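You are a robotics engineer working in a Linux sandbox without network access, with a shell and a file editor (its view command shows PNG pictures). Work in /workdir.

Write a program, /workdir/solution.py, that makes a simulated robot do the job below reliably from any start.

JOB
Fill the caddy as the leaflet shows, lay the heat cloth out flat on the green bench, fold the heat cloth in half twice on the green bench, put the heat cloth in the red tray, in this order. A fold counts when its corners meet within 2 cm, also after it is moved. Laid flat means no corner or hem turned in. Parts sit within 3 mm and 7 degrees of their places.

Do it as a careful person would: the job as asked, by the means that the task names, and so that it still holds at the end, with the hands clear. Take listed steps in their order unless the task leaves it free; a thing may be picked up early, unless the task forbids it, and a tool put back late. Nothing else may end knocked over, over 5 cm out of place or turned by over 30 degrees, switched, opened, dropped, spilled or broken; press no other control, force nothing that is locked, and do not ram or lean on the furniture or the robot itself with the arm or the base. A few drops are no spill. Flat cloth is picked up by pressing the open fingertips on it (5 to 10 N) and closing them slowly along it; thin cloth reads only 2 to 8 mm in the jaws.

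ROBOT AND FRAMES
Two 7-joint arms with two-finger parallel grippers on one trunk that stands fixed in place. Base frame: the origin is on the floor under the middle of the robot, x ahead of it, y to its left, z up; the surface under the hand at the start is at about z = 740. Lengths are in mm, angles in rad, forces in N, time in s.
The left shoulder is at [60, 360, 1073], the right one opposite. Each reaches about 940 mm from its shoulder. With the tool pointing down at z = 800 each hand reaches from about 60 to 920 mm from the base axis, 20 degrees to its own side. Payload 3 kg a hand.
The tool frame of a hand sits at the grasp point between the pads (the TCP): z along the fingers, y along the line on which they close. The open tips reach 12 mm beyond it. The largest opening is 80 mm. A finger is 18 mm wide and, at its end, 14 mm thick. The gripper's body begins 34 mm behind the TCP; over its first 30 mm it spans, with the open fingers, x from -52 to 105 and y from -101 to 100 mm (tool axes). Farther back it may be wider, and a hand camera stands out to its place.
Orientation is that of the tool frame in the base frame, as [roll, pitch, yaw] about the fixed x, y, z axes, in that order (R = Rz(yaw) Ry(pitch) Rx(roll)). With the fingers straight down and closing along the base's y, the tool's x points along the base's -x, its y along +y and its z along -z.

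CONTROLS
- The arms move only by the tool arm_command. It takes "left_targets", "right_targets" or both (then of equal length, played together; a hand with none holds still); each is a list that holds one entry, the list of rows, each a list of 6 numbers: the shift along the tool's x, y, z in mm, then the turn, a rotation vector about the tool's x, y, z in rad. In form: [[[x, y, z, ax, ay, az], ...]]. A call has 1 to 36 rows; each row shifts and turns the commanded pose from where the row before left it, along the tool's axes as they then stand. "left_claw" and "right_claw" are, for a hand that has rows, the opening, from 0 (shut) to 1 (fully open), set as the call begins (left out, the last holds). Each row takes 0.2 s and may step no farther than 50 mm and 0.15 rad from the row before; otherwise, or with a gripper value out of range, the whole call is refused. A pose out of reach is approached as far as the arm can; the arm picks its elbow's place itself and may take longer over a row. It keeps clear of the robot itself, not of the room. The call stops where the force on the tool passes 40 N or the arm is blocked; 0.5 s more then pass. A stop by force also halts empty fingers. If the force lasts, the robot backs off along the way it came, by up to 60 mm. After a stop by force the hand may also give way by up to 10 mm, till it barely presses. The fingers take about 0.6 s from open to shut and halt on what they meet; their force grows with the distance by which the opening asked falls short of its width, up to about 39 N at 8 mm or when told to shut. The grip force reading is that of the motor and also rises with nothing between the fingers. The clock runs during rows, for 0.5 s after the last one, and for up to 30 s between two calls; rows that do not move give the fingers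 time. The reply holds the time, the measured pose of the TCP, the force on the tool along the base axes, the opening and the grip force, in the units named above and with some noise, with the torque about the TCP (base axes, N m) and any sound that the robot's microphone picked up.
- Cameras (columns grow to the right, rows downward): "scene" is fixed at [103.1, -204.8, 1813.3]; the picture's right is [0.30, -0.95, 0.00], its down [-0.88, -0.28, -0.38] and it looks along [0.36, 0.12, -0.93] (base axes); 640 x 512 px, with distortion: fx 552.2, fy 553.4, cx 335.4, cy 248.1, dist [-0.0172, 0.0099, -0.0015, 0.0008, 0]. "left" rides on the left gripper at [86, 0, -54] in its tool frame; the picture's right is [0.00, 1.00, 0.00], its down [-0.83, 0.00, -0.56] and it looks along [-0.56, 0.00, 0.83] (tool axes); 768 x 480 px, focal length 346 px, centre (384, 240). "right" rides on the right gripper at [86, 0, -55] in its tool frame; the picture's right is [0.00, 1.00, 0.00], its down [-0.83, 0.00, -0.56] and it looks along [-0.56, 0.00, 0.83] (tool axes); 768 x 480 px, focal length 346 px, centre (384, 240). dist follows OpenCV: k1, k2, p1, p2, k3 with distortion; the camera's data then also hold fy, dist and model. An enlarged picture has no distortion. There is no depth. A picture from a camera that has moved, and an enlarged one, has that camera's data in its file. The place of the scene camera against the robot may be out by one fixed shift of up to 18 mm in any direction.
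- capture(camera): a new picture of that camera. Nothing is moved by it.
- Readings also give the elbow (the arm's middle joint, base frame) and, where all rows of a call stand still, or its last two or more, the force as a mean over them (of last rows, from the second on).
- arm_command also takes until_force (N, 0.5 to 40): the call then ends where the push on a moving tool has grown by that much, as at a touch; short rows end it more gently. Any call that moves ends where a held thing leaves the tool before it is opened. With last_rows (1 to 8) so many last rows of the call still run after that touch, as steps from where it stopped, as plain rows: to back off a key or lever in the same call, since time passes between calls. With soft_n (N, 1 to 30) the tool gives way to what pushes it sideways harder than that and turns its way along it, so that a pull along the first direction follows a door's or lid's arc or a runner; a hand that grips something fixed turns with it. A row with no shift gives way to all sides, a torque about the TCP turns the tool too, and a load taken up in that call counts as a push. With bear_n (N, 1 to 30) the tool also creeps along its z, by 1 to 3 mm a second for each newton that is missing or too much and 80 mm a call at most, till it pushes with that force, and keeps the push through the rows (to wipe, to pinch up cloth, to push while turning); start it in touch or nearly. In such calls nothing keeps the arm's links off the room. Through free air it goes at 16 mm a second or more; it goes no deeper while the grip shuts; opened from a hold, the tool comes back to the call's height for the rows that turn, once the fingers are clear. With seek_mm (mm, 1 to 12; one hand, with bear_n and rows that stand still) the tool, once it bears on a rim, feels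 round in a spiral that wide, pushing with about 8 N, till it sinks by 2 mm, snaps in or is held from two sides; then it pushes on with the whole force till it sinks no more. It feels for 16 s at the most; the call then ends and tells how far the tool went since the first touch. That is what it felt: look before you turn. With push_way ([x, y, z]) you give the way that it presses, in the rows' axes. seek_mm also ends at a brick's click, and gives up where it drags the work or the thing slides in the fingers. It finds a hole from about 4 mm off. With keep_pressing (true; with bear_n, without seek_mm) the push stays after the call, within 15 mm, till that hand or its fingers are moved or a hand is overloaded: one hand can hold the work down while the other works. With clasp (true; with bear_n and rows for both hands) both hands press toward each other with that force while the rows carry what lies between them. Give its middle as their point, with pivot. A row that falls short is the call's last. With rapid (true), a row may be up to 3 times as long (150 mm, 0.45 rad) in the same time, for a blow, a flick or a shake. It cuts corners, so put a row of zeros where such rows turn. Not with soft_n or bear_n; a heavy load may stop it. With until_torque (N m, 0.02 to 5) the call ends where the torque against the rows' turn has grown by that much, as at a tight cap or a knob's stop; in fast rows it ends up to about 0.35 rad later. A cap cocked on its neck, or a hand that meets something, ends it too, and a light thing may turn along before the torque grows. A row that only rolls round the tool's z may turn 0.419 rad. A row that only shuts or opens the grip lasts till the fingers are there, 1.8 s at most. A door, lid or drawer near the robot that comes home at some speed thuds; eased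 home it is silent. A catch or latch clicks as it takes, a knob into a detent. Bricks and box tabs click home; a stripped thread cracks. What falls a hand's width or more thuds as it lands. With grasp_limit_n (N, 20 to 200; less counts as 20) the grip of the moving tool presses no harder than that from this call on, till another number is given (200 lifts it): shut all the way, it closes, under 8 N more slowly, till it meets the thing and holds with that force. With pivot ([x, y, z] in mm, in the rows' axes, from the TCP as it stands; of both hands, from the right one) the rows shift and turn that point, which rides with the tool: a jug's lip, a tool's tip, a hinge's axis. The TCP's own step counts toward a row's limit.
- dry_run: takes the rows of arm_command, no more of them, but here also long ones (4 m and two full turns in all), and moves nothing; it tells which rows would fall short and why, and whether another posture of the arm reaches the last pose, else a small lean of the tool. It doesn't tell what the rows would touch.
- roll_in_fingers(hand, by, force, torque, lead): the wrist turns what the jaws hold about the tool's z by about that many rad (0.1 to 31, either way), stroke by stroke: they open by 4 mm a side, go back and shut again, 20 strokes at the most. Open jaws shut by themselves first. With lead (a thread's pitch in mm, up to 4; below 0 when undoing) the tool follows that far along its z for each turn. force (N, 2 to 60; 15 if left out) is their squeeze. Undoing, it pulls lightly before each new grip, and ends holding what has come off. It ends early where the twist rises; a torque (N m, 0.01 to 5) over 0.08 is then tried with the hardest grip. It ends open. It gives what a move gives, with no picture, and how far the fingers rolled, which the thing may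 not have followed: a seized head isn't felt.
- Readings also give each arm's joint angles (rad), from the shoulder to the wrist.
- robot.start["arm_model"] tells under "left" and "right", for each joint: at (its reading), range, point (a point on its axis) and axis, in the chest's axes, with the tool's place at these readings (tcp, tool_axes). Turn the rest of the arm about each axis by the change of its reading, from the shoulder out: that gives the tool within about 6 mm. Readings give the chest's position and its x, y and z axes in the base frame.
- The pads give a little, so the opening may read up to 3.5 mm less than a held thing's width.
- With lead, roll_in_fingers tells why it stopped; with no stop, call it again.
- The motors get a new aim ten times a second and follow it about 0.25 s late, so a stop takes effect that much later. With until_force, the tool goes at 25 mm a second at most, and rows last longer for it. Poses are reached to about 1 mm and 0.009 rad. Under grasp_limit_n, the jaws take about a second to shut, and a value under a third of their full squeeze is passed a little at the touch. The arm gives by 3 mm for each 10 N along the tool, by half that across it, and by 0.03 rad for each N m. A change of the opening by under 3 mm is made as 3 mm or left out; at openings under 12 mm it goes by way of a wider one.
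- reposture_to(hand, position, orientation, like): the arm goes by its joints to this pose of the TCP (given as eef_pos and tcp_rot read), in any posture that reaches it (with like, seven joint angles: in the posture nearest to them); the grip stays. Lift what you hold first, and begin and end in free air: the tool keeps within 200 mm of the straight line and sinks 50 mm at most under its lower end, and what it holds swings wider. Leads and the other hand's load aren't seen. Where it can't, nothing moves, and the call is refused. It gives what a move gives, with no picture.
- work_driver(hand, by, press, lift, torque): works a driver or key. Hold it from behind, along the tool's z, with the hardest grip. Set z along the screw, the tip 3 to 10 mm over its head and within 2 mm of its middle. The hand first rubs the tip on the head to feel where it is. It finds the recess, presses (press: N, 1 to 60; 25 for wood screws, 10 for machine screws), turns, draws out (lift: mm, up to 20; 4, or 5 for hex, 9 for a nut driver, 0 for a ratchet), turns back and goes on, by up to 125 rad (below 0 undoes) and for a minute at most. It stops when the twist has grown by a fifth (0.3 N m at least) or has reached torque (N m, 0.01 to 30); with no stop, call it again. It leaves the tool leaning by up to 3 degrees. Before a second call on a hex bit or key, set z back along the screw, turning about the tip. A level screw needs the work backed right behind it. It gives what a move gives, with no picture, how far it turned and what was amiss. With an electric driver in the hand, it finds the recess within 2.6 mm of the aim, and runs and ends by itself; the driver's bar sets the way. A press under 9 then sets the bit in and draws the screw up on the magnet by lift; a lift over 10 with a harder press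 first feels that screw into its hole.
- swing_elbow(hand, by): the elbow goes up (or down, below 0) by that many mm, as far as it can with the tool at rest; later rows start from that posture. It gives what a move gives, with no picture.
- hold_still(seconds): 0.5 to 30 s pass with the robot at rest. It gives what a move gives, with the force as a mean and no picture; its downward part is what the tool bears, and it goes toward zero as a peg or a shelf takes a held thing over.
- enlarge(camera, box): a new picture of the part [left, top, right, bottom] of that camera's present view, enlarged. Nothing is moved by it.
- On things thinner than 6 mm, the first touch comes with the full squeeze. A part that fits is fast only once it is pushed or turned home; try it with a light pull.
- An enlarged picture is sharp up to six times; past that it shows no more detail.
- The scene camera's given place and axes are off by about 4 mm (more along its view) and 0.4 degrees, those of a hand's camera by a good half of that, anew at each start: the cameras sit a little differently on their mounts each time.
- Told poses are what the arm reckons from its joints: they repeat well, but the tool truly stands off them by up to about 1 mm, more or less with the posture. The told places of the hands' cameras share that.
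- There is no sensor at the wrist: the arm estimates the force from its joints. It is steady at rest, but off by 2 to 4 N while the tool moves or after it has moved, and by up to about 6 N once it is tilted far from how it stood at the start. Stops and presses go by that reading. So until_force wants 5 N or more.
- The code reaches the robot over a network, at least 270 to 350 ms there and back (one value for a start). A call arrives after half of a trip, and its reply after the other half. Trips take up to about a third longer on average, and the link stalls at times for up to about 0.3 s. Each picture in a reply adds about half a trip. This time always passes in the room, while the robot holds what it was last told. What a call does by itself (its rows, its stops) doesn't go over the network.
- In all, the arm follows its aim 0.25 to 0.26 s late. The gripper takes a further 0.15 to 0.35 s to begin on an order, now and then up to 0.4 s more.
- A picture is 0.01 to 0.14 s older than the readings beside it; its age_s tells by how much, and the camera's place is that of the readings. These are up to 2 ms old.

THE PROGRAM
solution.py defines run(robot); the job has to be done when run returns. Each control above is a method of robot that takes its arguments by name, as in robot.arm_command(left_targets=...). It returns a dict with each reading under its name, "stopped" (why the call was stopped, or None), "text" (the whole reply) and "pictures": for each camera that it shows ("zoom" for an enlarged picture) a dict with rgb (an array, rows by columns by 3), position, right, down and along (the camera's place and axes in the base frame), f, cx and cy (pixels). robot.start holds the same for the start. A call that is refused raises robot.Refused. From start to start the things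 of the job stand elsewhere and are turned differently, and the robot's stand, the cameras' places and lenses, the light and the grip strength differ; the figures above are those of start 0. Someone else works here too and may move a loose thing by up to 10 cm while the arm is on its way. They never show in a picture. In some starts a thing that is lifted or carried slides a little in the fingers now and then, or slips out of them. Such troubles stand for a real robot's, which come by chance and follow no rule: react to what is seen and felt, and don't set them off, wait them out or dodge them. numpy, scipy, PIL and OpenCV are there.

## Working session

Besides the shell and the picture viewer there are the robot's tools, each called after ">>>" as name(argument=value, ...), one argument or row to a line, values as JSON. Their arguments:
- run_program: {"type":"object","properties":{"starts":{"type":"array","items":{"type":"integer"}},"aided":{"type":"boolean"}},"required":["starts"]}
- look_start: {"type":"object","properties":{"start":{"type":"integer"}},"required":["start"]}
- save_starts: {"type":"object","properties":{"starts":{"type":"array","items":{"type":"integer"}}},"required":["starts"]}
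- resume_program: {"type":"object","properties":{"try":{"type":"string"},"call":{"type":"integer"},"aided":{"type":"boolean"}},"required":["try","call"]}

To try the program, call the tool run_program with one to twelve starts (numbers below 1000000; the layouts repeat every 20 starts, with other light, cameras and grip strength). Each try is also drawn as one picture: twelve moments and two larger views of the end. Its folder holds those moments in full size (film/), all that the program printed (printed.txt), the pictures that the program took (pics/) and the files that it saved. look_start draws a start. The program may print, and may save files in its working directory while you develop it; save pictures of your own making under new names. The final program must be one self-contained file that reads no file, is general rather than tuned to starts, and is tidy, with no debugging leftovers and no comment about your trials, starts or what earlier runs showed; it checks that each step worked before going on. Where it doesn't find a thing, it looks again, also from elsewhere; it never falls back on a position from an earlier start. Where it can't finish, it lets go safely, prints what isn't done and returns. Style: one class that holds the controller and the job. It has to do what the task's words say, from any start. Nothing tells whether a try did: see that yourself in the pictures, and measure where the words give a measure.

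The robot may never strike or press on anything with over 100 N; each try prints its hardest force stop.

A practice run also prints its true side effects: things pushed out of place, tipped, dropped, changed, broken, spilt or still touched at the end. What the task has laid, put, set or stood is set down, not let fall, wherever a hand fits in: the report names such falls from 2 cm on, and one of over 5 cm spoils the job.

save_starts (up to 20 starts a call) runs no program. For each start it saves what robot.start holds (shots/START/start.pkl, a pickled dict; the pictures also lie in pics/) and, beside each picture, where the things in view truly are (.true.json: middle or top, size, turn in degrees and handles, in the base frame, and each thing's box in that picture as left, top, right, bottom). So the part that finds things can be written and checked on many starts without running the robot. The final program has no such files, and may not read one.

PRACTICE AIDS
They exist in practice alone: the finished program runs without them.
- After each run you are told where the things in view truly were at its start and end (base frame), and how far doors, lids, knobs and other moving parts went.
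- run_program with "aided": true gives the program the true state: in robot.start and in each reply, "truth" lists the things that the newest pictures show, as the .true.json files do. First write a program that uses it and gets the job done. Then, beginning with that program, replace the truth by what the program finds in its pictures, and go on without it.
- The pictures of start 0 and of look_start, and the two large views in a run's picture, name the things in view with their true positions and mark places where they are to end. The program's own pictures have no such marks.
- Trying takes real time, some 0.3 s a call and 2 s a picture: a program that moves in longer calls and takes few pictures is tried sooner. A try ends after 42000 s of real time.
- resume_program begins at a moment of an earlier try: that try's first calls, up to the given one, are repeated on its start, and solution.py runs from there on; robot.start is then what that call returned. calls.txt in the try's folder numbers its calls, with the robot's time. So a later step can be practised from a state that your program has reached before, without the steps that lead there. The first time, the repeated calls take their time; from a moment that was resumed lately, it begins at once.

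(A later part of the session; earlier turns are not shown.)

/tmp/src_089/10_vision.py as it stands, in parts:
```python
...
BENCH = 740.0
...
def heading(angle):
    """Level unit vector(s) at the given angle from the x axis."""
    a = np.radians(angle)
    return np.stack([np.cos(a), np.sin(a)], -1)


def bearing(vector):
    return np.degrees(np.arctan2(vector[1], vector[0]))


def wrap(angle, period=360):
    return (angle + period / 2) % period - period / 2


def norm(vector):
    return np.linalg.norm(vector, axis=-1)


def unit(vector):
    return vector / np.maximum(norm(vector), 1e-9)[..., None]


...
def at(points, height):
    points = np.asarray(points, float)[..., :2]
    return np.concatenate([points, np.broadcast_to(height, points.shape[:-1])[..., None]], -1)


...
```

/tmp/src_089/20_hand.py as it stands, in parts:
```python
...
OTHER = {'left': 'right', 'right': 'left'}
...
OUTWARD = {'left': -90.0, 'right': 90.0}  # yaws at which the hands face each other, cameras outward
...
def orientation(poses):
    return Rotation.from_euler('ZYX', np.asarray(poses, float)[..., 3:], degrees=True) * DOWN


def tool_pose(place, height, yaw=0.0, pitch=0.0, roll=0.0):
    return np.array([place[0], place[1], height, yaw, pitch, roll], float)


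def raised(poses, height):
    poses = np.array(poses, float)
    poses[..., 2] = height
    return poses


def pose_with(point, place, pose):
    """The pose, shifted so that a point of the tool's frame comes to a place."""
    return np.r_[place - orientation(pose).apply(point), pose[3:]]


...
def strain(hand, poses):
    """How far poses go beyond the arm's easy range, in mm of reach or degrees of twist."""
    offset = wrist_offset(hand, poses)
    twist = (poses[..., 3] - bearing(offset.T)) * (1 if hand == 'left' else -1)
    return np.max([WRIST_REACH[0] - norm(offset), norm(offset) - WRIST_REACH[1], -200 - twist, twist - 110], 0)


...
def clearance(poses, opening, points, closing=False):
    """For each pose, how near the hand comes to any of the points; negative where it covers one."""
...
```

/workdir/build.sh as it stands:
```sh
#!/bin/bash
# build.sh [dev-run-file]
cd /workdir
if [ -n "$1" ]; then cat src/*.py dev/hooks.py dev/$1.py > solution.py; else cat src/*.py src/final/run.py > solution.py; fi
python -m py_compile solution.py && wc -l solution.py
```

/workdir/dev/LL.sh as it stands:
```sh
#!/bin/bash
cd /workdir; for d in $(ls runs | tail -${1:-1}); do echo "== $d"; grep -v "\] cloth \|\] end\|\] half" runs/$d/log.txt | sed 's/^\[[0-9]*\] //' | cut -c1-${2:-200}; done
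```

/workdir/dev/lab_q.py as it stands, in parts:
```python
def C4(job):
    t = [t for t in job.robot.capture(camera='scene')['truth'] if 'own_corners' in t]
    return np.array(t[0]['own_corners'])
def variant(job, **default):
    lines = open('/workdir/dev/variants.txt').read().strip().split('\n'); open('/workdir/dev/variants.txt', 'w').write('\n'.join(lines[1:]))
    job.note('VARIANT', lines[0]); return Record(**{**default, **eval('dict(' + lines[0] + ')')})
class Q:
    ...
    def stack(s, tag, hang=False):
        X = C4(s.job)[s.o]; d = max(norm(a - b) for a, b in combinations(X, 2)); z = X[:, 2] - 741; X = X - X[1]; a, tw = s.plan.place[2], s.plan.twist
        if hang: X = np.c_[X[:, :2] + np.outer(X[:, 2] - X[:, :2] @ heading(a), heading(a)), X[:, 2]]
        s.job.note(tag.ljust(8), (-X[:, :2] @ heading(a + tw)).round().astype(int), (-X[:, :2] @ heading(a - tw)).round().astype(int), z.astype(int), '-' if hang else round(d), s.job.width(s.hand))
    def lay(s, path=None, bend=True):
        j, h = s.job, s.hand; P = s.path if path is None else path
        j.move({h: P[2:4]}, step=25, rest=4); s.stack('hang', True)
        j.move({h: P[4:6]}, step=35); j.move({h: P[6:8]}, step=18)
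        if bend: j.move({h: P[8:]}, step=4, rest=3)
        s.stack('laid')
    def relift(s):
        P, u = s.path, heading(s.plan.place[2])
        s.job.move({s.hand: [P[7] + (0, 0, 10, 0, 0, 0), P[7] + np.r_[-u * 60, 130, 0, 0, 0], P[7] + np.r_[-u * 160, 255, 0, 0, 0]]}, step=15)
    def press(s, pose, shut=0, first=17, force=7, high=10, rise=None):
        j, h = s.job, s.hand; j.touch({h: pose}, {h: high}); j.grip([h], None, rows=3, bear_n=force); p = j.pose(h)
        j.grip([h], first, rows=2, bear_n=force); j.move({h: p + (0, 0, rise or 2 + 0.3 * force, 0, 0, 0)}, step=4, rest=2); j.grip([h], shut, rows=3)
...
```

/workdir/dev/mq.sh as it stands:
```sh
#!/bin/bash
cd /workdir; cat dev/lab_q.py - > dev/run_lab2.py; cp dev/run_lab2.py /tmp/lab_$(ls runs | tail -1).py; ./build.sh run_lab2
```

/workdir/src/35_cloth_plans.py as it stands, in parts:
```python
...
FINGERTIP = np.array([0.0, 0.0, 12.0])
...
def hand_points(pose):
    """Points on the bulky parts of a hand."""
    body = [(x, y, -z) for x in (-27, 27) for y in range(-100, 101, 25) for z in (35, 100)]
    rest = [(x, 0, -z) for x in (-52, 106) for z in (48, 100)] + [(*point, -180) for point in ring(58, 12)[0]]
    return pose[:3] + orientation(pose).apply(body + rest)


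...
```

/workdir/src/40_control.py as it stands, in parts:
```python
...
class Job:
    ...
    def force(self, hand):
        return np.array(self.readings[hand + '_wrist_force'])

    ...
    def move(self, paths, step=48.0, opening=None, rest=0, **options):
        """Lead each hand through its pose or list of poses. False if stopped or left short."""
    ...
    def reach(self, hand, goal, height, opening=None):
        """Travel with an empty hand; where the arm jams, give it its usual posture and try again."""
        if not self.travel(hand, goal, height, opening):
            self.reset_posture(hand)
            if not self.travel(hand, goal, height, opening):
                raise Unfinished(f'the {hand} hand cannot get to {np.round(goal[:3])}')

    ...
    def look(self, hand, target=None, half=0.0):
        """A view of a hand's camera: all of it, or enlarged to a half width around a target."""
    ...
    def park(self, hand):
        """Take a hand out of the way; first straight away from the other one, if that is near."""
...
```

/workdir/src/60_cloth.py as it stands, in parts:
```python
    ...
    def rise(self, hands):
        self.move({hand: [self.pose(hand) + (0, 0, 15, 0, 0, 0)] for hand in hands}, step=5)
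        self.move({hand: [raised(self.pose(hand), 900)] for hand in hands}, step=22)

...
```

>>> resume_program(
  try="097_start149",
  call=264,
  aided=true,
)

```text
start 149: the program ran to its end; ended at 627 s after 28 calls; force stops 0; side effects: heat cloth is still touched; picture: runs/099_start149/film.png
truly, at the start (base frame, mm): wooden caddy middle [580.0, 441.0, 757.0], turned 126.0 degrees; green stringer tube middle [741.0, 432.0, 797.0], turned -65.0 degrees; red stringer tube middle [730.0, 391.0, 797.0], turned -91.0 degrees; blue stringer tube middle [643.0, 191.0, 797.0], turned -107.0 degrees; black stringer tube middle [755.0, 119.0, 797.0], turned -72.0 degrees; short candle middle [448.0, 495.0, 779.0], turned -93.0 degrees; short candle middle [440.0, 378.0, 779.0], turned -80.0 degrees; candle block middle [577.0, 227.0, 765.0], turned -7.0 degrees; glue bottle middle [508.0, 84.0, 784.0], turned -35.0 degrees; heat cloth middle [610.0, 59.0, 759.0], its own corners [[569.0, 108.0, 741.0], [542.0, 26.0, 744.0], [646.0, -66.0, 741.0], [699.0, 174.0, 741.0]], 32% lying open; green bench top [720.0, 43.0, 740.0], turned 90.0 degrees; kit tray top [590.0, -335.0, 744.0], turned -90.0 degrees; red tray middle [590.0, -335.0, 755.0], turned -90.0 degrees
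truly, at the end (base frame, mm): wooden caddy middle [581.0, 440.0, 757.0], turned 125.0 degrees; green stringer tube middle [522.0, 475.0, 805.0], turned -65.0 degrees; red stringer tube middle [595.0, 372.0, 805.0], turned -91.0 degrees; blue stringer tube middle [546.0, 442.0, 805.0], turned -108.0 degrees; black stringer tube middle [569.0, 407.0, 805.0], turned -72.0 degrees; short candle middle [614.0, 440.0, 787.0], turned -142.0 degrees; short candle middle [638.0, 406.0, 787.0], turned -78.0 degrees; candle block middle [593.0, 471.0, 773.0], turned 35.0 degrees; glue bottle middle [569.0, 504.0, 792.0], turned 1.0 degrees; heat cloth middle [579.0, 4.0, 744.0], its own corners [[527.0, 109.0, 744.0], [535.0, 105.0, 741.0], [545.0, 108.0, 741.0], [550.0, 110.0, 748.0]], 28% lying open; green bench top [720.0, 43.0, 740.0], turned 90.0 degrees; kit tray top [590.0, -335.0, 744.0], turned -90.0 degrees; red tray middle [590.0, -335.0, 755.0], turned -90.0 degrees
```

>>> resume_program(
  try="097_start149",
  call=264,
  aided=true,
)

```text
start 149: the program ran to its end; ended at 627 s after 28 calls; force stops 0; side effects: heat cloth is still touched; picture: runs/100_start149/film.png
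truly, at the start (base frame, mm): wooden caddy middle [580.0, 441.0, 757.0], turned 126.0 degrees; green stringer tube middle [741.0, 432.0, 797.0], turned -65.0 degrees; red stringer tube middle [730.0, 391.0, 797.0], turned -91.0 degrees; blue stringer tube middle [643.0, 191.0, 797.0], turned -107.0 degrees; black stringer tube middle [755.0, 119.0, 797.0], turned -72.0 degrees; short candle middle [448.0, 495.0, 779.0], turned -93.0 degrees; short candle middle [440.0, 378.0, 779.0], turned -80.0 degrees; candle block middle [577.0, 227.0, 765.0], turned -7.0 degrees; glue bottle middle [508.0, 84.0, 784.0], turned -35.0 degrees; heat cloth middle [610.0, 59.0, 759.0], its own corners [[569.0, 108.0, 741.0], [542.0, 26.0, 744.0], [646.0, -66.0, 741.0], [699.0, 174.0, 741.0]], 32% lying open; green bench top [720.0, 43.0, 740.0], turned 90.0 degrees; kit tray top [590.0, -335.0, 744.0], turned -90.0 degrees; red tray middle [590.0, -335.0, 755.0], turned -90.0 degrees
truly, at the end (base frame, mm): wooden caddy middle [581.0, 440.0, 757.0], turned 125.0 degrees; green stringer tube middle [522.0, 475.0, 805.0], turned -65.0 degrees; red stringer tube middle [595.0, 372.0, 805.0], turned -91.0 degrees; blue stringer tube middle [546.0, 442.0, 805.0], turned -108.0 degrees; black stringer tube middle [569.0, 407.0, 805.0], turned -72.0 degrees; short candle middle [614.0, 440.0, 787.0], turned -142.0 degrees; short candle middle [638.0, 406.0, 787.0], turned -78.0 degrees; candle block middle [593.0, 471.0, 773.0], turned 35.0 degrees; glue bottle middle [569.0, 504.0, 792.0], turned 1.0 degrees; heat cloth middle [589.0, 3.0, 746.0], its own corners [[554.0, 116.0, 741.0], [552.0, 84.0, 741.0], [599.0, 104.0, 742.0], [567.0, 116.0, 744.0]], 25% lying open; green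 bench top [720.0, 43.0, 740.0], turned 90.0 degrees; kit tray top [590.0, -335.0, 744.0], turned -90.0 degrees; red tray middle [590.0, -335.0, 755.0], turned -90.0 degrees
```

>>> resume_program(
  try="097_start149",
  call=264,
  aided=true,
)

```text
start 149: the program ran to its end; ended at 636 s after 34 calls; force stops 0; side effects: heat cloth is still touched; picture: runs/101_start149/film.png
truly, at the start (base frame, mm): wooden caddy middle [580.0, 441.0, 757.0], turned 126.0 degrees; green stringer tube middle [741.0, 432.0, 797.0], turned -65.0 degrees; red stringer tube middle [730.0, 391.0, 797.0], turned -91.0 degrees; blue stringer tube middle [643.0, 191.0, 797.0], turned -107.0 degrees; black stringer tube middle [755.0, 119.0, 797.0], turned -72.0 degrees; short candle middle [448.0, 495.0, 779.0], turned -93.0 degrees; short candle middle [440.0, 378.0, 779.0], turned -80.0 degrees; candle block middle [577.0, 227.0, 765.0], turned -7.0 degrees; glue bottle middle [508.0, 84.0, 784.0], turned -35.0 degrees; heat cloth middle [610.0, 59.0, 759.0], its own corners [[569.0, 108.0, 741.0], [542.0, 26.0, 744.0], [646.0, -66.0, 741.0], [699.0, 174.0, 741.0]], 32% lying open; green bench top [720.0, 43.0, 740.0], turned 90.0 degrees; kit tray top [590.0, -335.0, 744.0], turned -90.0 degrees; red tray middle [590.0, -335.0, 755.0], turned -90.0 degrees
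truly, at the end (base frame, mm): wooden caddy middle [581.0, 440.0, 757.0], turned 125.0 degrees; green stringer tube middle [522.0, 475.0, 805.0], turned -65.0 degrees; red stringer tube middle [595.0, 372.0, 805.0], turned -91.0 degrees; blue stringer tube middle [546.0, 442.0, 805.0], turned -108.0 degrees; black stringer tube middle [569.0, 407.0, 805.0], turned -72.0 degrees; short candle middle [614.0, 440.0, 787.0], turned -142.0 degrees; short candle middle [638.0, 406.0, 787.0], turned -78.0 degrees; candle block middle [593.0, 471.0, 773.0], turned 35.0 degrees; glue bottle middle [569.0, 504.0, 792.0], turned 1.0 degrees; heat cloth middle [591.0, 2.0, 745.0], its own corners [[555.0, 112.0, 743.0], [560.0, 87.0, 741.0], [571.0, 100.0, 741.0], [567.0, 110.0, 746.0]], 24% lying open; green bench top [720.0, 43.0, 740.0], turned 90.0 degrees; kit tray top [590.0, -335.0, 744.0], turned -90.0 degrees; red tray middle [590.0, -335.0, 755.0], turned -90.0 degrees
```

>>> resume_program(
  try="097_start149",
  call=264,
  aided=true,
)

```text
start 149: the program ran to its end; ended at 627 s after 28 calls; force stops 0; side effects: heat cloth is still touched; picture: runs/102_start149/film.png
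truly, at the start (base frame, mm): wooden caddy middle [580.0, 441.0, 757.0], turned 126.0 degrees; green stringer tube middle [741.0, 432.0, 797.0], turned -65.0 degrees; red stringer tube middle [730.0, 391.0, 797.0], turned -91.0 degrees; blue stringer tube middle [643.0, 191.0, 797.0], turned -107.0 degrees; black stringer tube middle [755.0, 119.0, 797.0], turned -72.0 degrees; short candle middle [448.0, 495.0, 779.0], turned -93.0 degrees; short candle middle [440.0, 378.0, 779.0], turned -80.0 degrees; candle block middle [577.0, 227.0, 765.0], turned -7.0 degrees; glue bottle middle [508.0, 84.0, 784.0], turned -35.0 degrees; heat cloth middle [610.0, 59.0, 759.0], its own corners [[569.0, 108.0, 741.0], [542.0, 26.0, 744.0], [646.0, -66.0, 741.0], [699.0, 174.0, 741.0]], 32% lying open; green bench top [720.0, 43.0, 740.0], turned 90.0 degrees; kit tray top [590.0, -335.0, 744.0], turned -90.0 degrees; red tray middle [590.0, -335.0, 755.0], turned -90.0 degrees
truly, at the end (base frame, mm): wooden caddy middle [581.0, 440.0, 757.0], turned 125.0 degrees; green stringer tube middle [522.0, 475.0, 805.0], turned -65.0 degrees; red stringer tube middle [595.0, 372.0, 805.0], turned -91.0 degrees; blue stringer tube middle [546.0, 442.0, 805.0], turned -108.0 degrees; black stringer tube middle [569.0, 407.0, 805.0], turned -72.0 degrees; short candle middle [614.0, 440.0, 787.0], turned -142.0 degrees; short candle middle [638.0, 406.0, 787.0], turned -78.0 degrees; candle block middle [593.0, 471.0, 773.0], turned 35.0 degrees; glue bottle middle [569.0, 504.0, 792.0], turned 1.0 degrees; heat cloth middle [618.0, 8.0, 753.0], its own corners [[608.0, 124.0, 741.0], [602.0, 83.0, 741.0], [645.0, 84.0, 741.0], [635.0, 121.0, 741.0]], 22% lying open; green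 bench top [720.0, 43.0, 740.0], turned 90.0 degrees; kit tray top [590.0, -335.0, 744.0], turned -90.0 degrees; red tray middle [590.0, -335.0, 755.0], turned -90.0 degrees
```

```bash
cd /workdir; dev/LL.sh 5
```

```text
== 098_start149
VARIANT shut=0
pinched in [157 153 147 150] side [ 167  158 -171 -165] z [1 0 0 2] [3.4, 79.5]
hang     [ -4   0   5 -10] [10  0  3 10] [15 19 13 19] - 3.4
laid     [-20   0   6 -11] [13  0  5 13] [1 0 2 6] 28 3.4
hang     [-5  0 -1 -7] [12  0  8  7] [16 21 16 21] - 3.4
laid     [-19   0   6  -2] [12  0  5  5] [1 0 2 5] 26 3.4
== 099_start149
VARIANT shut=6
pinched in [156 152 149 153] side [ 167  158 -172 -165] z [1 0 0 2] [6.2, 79.5]
hang     [-4  0  7 -8] [9 0 0 7] [19 22 17 23] - 5.9
laid     [-8  0 11 -7] [ 7  0 -1 11] [0 0 3 6] 22 5.9
hang     [ -7   0   3 -16] [ 7  0 -8  6] [0 0 3 7] - 5.9
laid     [ -7   0   9 -10] [ 8  0 -1 12] [0 0 3 7] 23 5.9
== 100_start149
VARIANT inset=27
pinched in [155 151 147 150] side [ 166  157 -170 -164] z [2 0 0 2] [3.6, 79.5]
hang     [-14   0   4  -5] [18  0  6  8] [26 29 22 27] - 3.6
laid     [-19   0  17   4] [40  0 37 41] [ 1  0  9 11] 44 3.4
hang     [-25   0  -1 -16] [41  0 27 33] [29 40 21 28] - 3.4
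laid     [-31   0  14   3] [41  0 29 35] [1 0 0 3] 51 3.4
== 101_start149
VARIANT regrip=35
pinched in [155 151 147 150] side [ 167  158 -171 -165] z [1 0 0 2] [3.4, 79.5]
opened in [149 145 142 145] side [ 162  154 -168 -162] z [1 0 0 2] [26.6, 79.5]
again in [139 136 131 134] side [ 159  150 -165 -159] z [1 0 0 2] [4.2, 79.5]
hang     [ -6   0   3 -10] [10  0  6  8] [32 35 29 36] - 4.2
laid     [-2  0 20  9] [13  0 21 25] [0 0 1 5] 29 4.2
hang     [-4  0  3 -7] [23  0 21 21] [34 48 31 38] - 4.2
laid     [-3  0 17  5] [17  0 19 23] [0 0 2 5] 26 4.2
== 102_start149
VARIANT pitch=0
pinched in [155 151 150 153] side [ 165  156 -170 -164] z [1 0 0 2] [3.6, 79.5]
hang     [-10   0   4 -13] [13  0  7  9] [28 30 22 33] - 3.6
laid     [-35   0   3 -18] [14  0 40 45] [0 0 1 0] 48 3.6
hang     [-16   0  18  -2] [17  0  5 10] [36 37 21 31] - 3.6
laid     [-37   0  15 -10] [22  0 39 49] [0 0 0 0] 54 3.6
```

```bash
cd /workdir
cat >> dev/lab_q.py <<'E'
def aim(job, hand, eye, target, half):
    d = np.array(target, float) - eye; yaw = bearing(d); yaw = OUTWARD[hand] + wrap(yaw - OUTWARD[hand])
    pose = pose_with(job.cameras[hand].offset, np.array(eye, float), tool_pose((0, 0), 0, yaw, -56 - np.degrees(np.arctan2(d[2], norm(d[:2])))))
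    job.note('aim', pose.round(), strain(hand, pose).round()); job.reach(hand, pose, 900, 80); job.look(hand, np.array(target, float), half); job.note('view', job.nv)
def iron(q, spots=(152, 120, 88, 56), z=3.0, inside=5):
    j, h, o = q.job, q.hand, OTHER[q.hand]; a, tw = q.plan.place[2], q.plan.twist; n, s = heading(a + tw), heading(a - tw)
    F = (j.pose(h)[:3] + orientation(j.pose(h)).apply(FINGERTIP))[:2]; M = C4(j)[q.o][[0, 3], :2].mean(0) + n * 163; w = unit(M - F)
    for k, d in enumerate(spots):
        yaw = OUTWARD[o] + wrap(bearing(-w) - OUTWARD[o])
        poses = [pose_with(FINGERTIP, at(F + w * d - n * inside, BENCH + z + 9 * abs(np.sin(np.radians(p)))), tool_pose((0, 0), 0, yaw + t, p * (1 if t == 0 else -1))) for p in (0, -10, -20) for t in (0, 180, -180)]
        pose = next((p for p in poses if strain(o, p) < 0 and clearance(p, 0, hand_points(j.pose(h)))[0] > 15), None)
        if pose is None: j.note('no room', d); continue
        if k == 0: j.reach(o, raised(pose, 830), 900, 0)
        j.move({o: pose + (0, 0, 28, 0, 0, 0)}, step=15); j.move({o: [pose + (0, 0, 4, 0, 0, 0), pose]}, step=4, rest=2); f = j.force(o)[2]
        j.move({o: pose + (0, 0, 28, 0, 0, 0)}, step=15); j.note('press', d, pose[3:].round(), f)
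    j.rise([o]); j.park(o); q.stack('pressed')
E
dev/mq.sh <<'E'
SRC = '097'
def exp(job, q):
    V = variant(job, shut=0); h = q.hand
    q.press(q.pose, V.shut); job.move({h: q.path[:2]}, step=15); q.lay()
    iron(q); q.relift(); q.lay(); q.relift(); q.lay(); iron(q); q.relift(); q.lay()
E
printf 'shut=0\nshut=0\n' > dev/variants.txt
```

```text
2202 solution.py
```

>>> resume_program(
  try="097_start149",
  call=264,
  aided=true,
)

```text
start 149: the program ran to its end; ended at 692 s after 61 calls; force stops 0; side effects: heat cloth is still touched; picture: runs/103_start149/film.png
truly, at the start (base frame, mm): wooden caddy middle [580.0, 441.0, 757.0], turned 126.0 degrees; green stringer tube middle [741.0, 432.0, 797.0], turned -65.0 degrees; red stringer tube middle [730.0, 391.0, 797.0], turned -91.0 degrees; blue stringer tube middle [643.0, 191.0, 797.0], turned -107.0 degrees; black stringer tube middle [755.0, 119.0, 797.0], turned -72.0 degrees; short candle middle [448.0, 495.0, 779.0], turned -93.0 degrees; short candle middle [440.0, 378.0, 779.0], turned -80.0 degrees; candle block middle [577.0, 227.0, 765.0], turned -7.0 degrees; glue bottle middle [508.0, 84.0, 784.0], turned -35.0 degrees; heat cloth middle [610.0, 59.0, 759.0], its own corners [[569.0, 108.0, 741.0], [542.0, 26.0, 744.0], [646.0, -66.0, 741.0], [699.0, 174.0, 741.0]], 32% lying open; green bench top [720.0, 43.0, 740.0], turned 90.0 degrees; kit tray top [590.0, -335.0, 744.0], turned -90.0 degrees; red tray middle [590.0, -335.0, 755.0], turned -90.0 degrees
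truly, at the end (base frame, mm): wooden caddy middle [581.0, 440.0, 757.0], turned 125.0 degrees; green stringer tube middle [522.0, 475.0, 805.0], turned -65.0 degrees; red stringer tube middle [595.0, 372.0, 805.0], turned -91.0 degrees; blue stringer tube middle [546.0, 442.0, 805.0], turned -108.0 degrees; black stringer tube middle [569.0, 407.0, 805.0], turned -72.0 degrees; short candle middle [614.0, 440.0, 787.0], turned -142.0 degrees; short candle middle [638.0, 406.0, 787.0], turned -78.0 degrees; candle block middle [593.0, 471.0, 773.0], turned 35.0 degrees; glue bottle middle [569.0, 504.0, 792.0], turned 1.0 degrees; heat cloth middle [587.0, 13.0, 744.0], its own corners [[558.0, 122.0, 743.0], [557.0, 118.0, 742.0], [567.0, 121.0, 742.0], [570.0, 121.0, 748.0]], 25% lying open; green bench top [720.0, 43.0, 740.0], turned 90.0 degrees; kit tray top [590.0, -335.0, 744.0], turned -90.0 degrees; red tray middle [590.0, -335.0, 755.0], turned -90.0 degrees
```

```bash
cd /workdir; dev/LL.sh 1 250
```

```text
== 103_start149
VARIANT shut=0
hang     [-6  0  5 -9] [11  0  5  9] [17 21 14 21] - 3.4
laid     [-13   0   9  -6] [10  0  4  8] [1 0 2 7] 23 3.4
no room 152
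move (['right hand out of reach, approached as far as the arm can: row 16 (row 16: the arm would meet the other arm; short by 9.0 mm and 0.052 rad)'], [('right', ([ 514., -233.,  963.,  101.,    0.,    0.]), ([689.,  15., 783., 226.,   0.,   0.]))])
move (['right hand out of reach, approached as far as the arm can: row 1 (row 1: the arm would meet the other arm; short by 3.0 mm and 0.017 rad)'], [('right', ([ 514., -233.,  964.,  101.,    0.,    0.]), ([689.,  15., 755., 226.,   0.,   0.]))])
move (['right hand out of reach, approached as far as the arm can: row 1 (row 1: the arm would meet the other arm; short by 15.0 mm and 0.087 rad)'], [('right', ([ 514., -233.,  964.,  101.,    0.,    0.]), ([689.,  15., 783., 226.,   0.,   0.]))])
press 120 [226.   0.   0.] 1.8
move (['right hand out of reach, approached as far as the arm can: row 1 (row 1: the arm would meet the other arm; short by 15.0 mm and 0.105 rad)'], [('right', ([ 514., -233.,  964.,  101.,    0.,    0.]), ([668.,  -6., 784., 226., -10.,   0.]))])
move (['right hand out of reach, approached as far as the arm can: row 1 (row 1: the arm would meet the other arm; short by 4.0 mm and 0.017 rad)'], [('right', ([ 514., -233.,  964.,  101.,    0.,    0.]), ([668.,  -6., 756., 226., -10.,   0.]))])
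move (['right hand out of reach, approached as far as the arm can: row 1 (row 1: the arm would meet the other arm; short by 15.0 mm and 0.105 rad)'], [('right', ([ 514., -233.,  964.,  101.,    0.,    0.]), ([668.,  -6., 784., 226., -10.,   0.]))])
press 88 [226. -10.   0.] 1.8
no room 56
move (['right hand out of reach, approached as far as the arm can: row 2 (row 2: the arm would meet the other arm; short by 20.0 mm and 0.0 rad)'], [('right', ([ 514., -233.,  959.,  101.,    0.,    0.]), ([ 514., -233.,  900.,  101.,    0.,    0.]))
pressed  [-12   0   9  -5] [11  0  4  9] [1 0 2 7] 23 3.4
hang     [ -4   0   2 -11] [10  0  4  7] [16 20 16 23] - 3.4
laid     [ -6   0   2 -11] [ 9  0  6 12] [2 1 3 7] 18 3.4
hang     [ -5   0   0 -12] [11  0  3  5] [15 19 17 24] - 3.4
laid     [-7  0  2 -9] [10  0  5 10] [2 1 3 7] 15 3.4
no room 152
move (['right hand out of reach, approached as far as the arm can: row 16 (row 16: the arm would meet the other arm; short by 10.0 mm and 0.07 rad)'], [('right', ([ 512., -232.,  962.,  102.,   -0.,    1.]), ([685.,  19., 783., 229.,   0.,   0.]))])
move (['right hand out of reach, approached as far as the arm can: row 1 (row 1: the arm would meet the other arm; short by 4.0 mm and 0.017 rad)'], [('right', ([ 512., -232.,  962.,  102.,   -0.,    1.]), ([685.,  19., 755., 229.,   0.,   0.]))])
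move (['right hand out of reach, approached as far as the arm can: row 1 (row 1: the arm would meet the other arm; short by 15.0 mm and 0.087 rad)'], [('right', ([ 512., -232.,  962.,  102.,   -0.,    1.]), ([685.,  19., 783., 229.,   0.,   0.]))])
press 120 [229.   0.   0.] 0.9
move (['right hand out of reach, approached as far as the arm can: row 1 (row 1: the arm would meet the other arm; short by 15.0 mm and 0.105 rad)'], [('right', ([ 512., -232.,  962.,  102.,   -0.,    1.]), ([665.,  -4., 784., 229., -10.,   0.]))])
move (['right hand out of reach, approached as far as the arm can: row 1 (row 1: the arm would meet the other arm; short by 4.0 mm and 0.017 rad)'], [('right', ([ 512., -232.,  962.,  102.,   -0.,    1.]), ([665.,  -4., 756., 229., -10.,   0.]))])
move (['right hand out of reach, approached as far as the arm can: row 1 (row 1: the arm would meet the other arm; short by 15.0 mm and 0.105 rad)'], [('right', ([ 512., -232.,  962.,  102.,   -0.,    1.]), ([665.,  -4., 784., 229., -10.,   0.]))])
press 88 [229. -10.   0.] 0.9
no room 56
move (['right hand out of reach, approached as far as the arm can: row 1 (row 1: the arm would meet the other arm; short by 5.0 mm and 0.0 rad)'], [('right', ([ 512., -232.,  963.,  102.,   -0.,    1.]), ([ 512., -232.,  900.,  102.,   -0.,    1.]))]
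pressed  [-7  0  2 -9] [10  0  5 10] [2 1 3 7] 15 3.4
hang     [ -4   0   0 -13] [9 0 3 6] [14 18 16 23] - 3.4
laid     [ -7   0   1 -10] [8 0 4 9] [1 1 2 7] 15 3.4
```

```bash
cd /workdir && ls && wc -l src/*.py
```

```text
__pycache__
build.sh
data
dev
pics
runs
shots
solution.py
src
start0
v
   501 src/10_vision.py
   164 src/20_hand.py
   188 src/30_cloth_vision.py
   273 src/35_cloth_plans.py
   169 src/40_control.py
   307 src/50_caddy.py
   269 src/60_cloth.py
   186 src/70_fold.py
  2057 total
```

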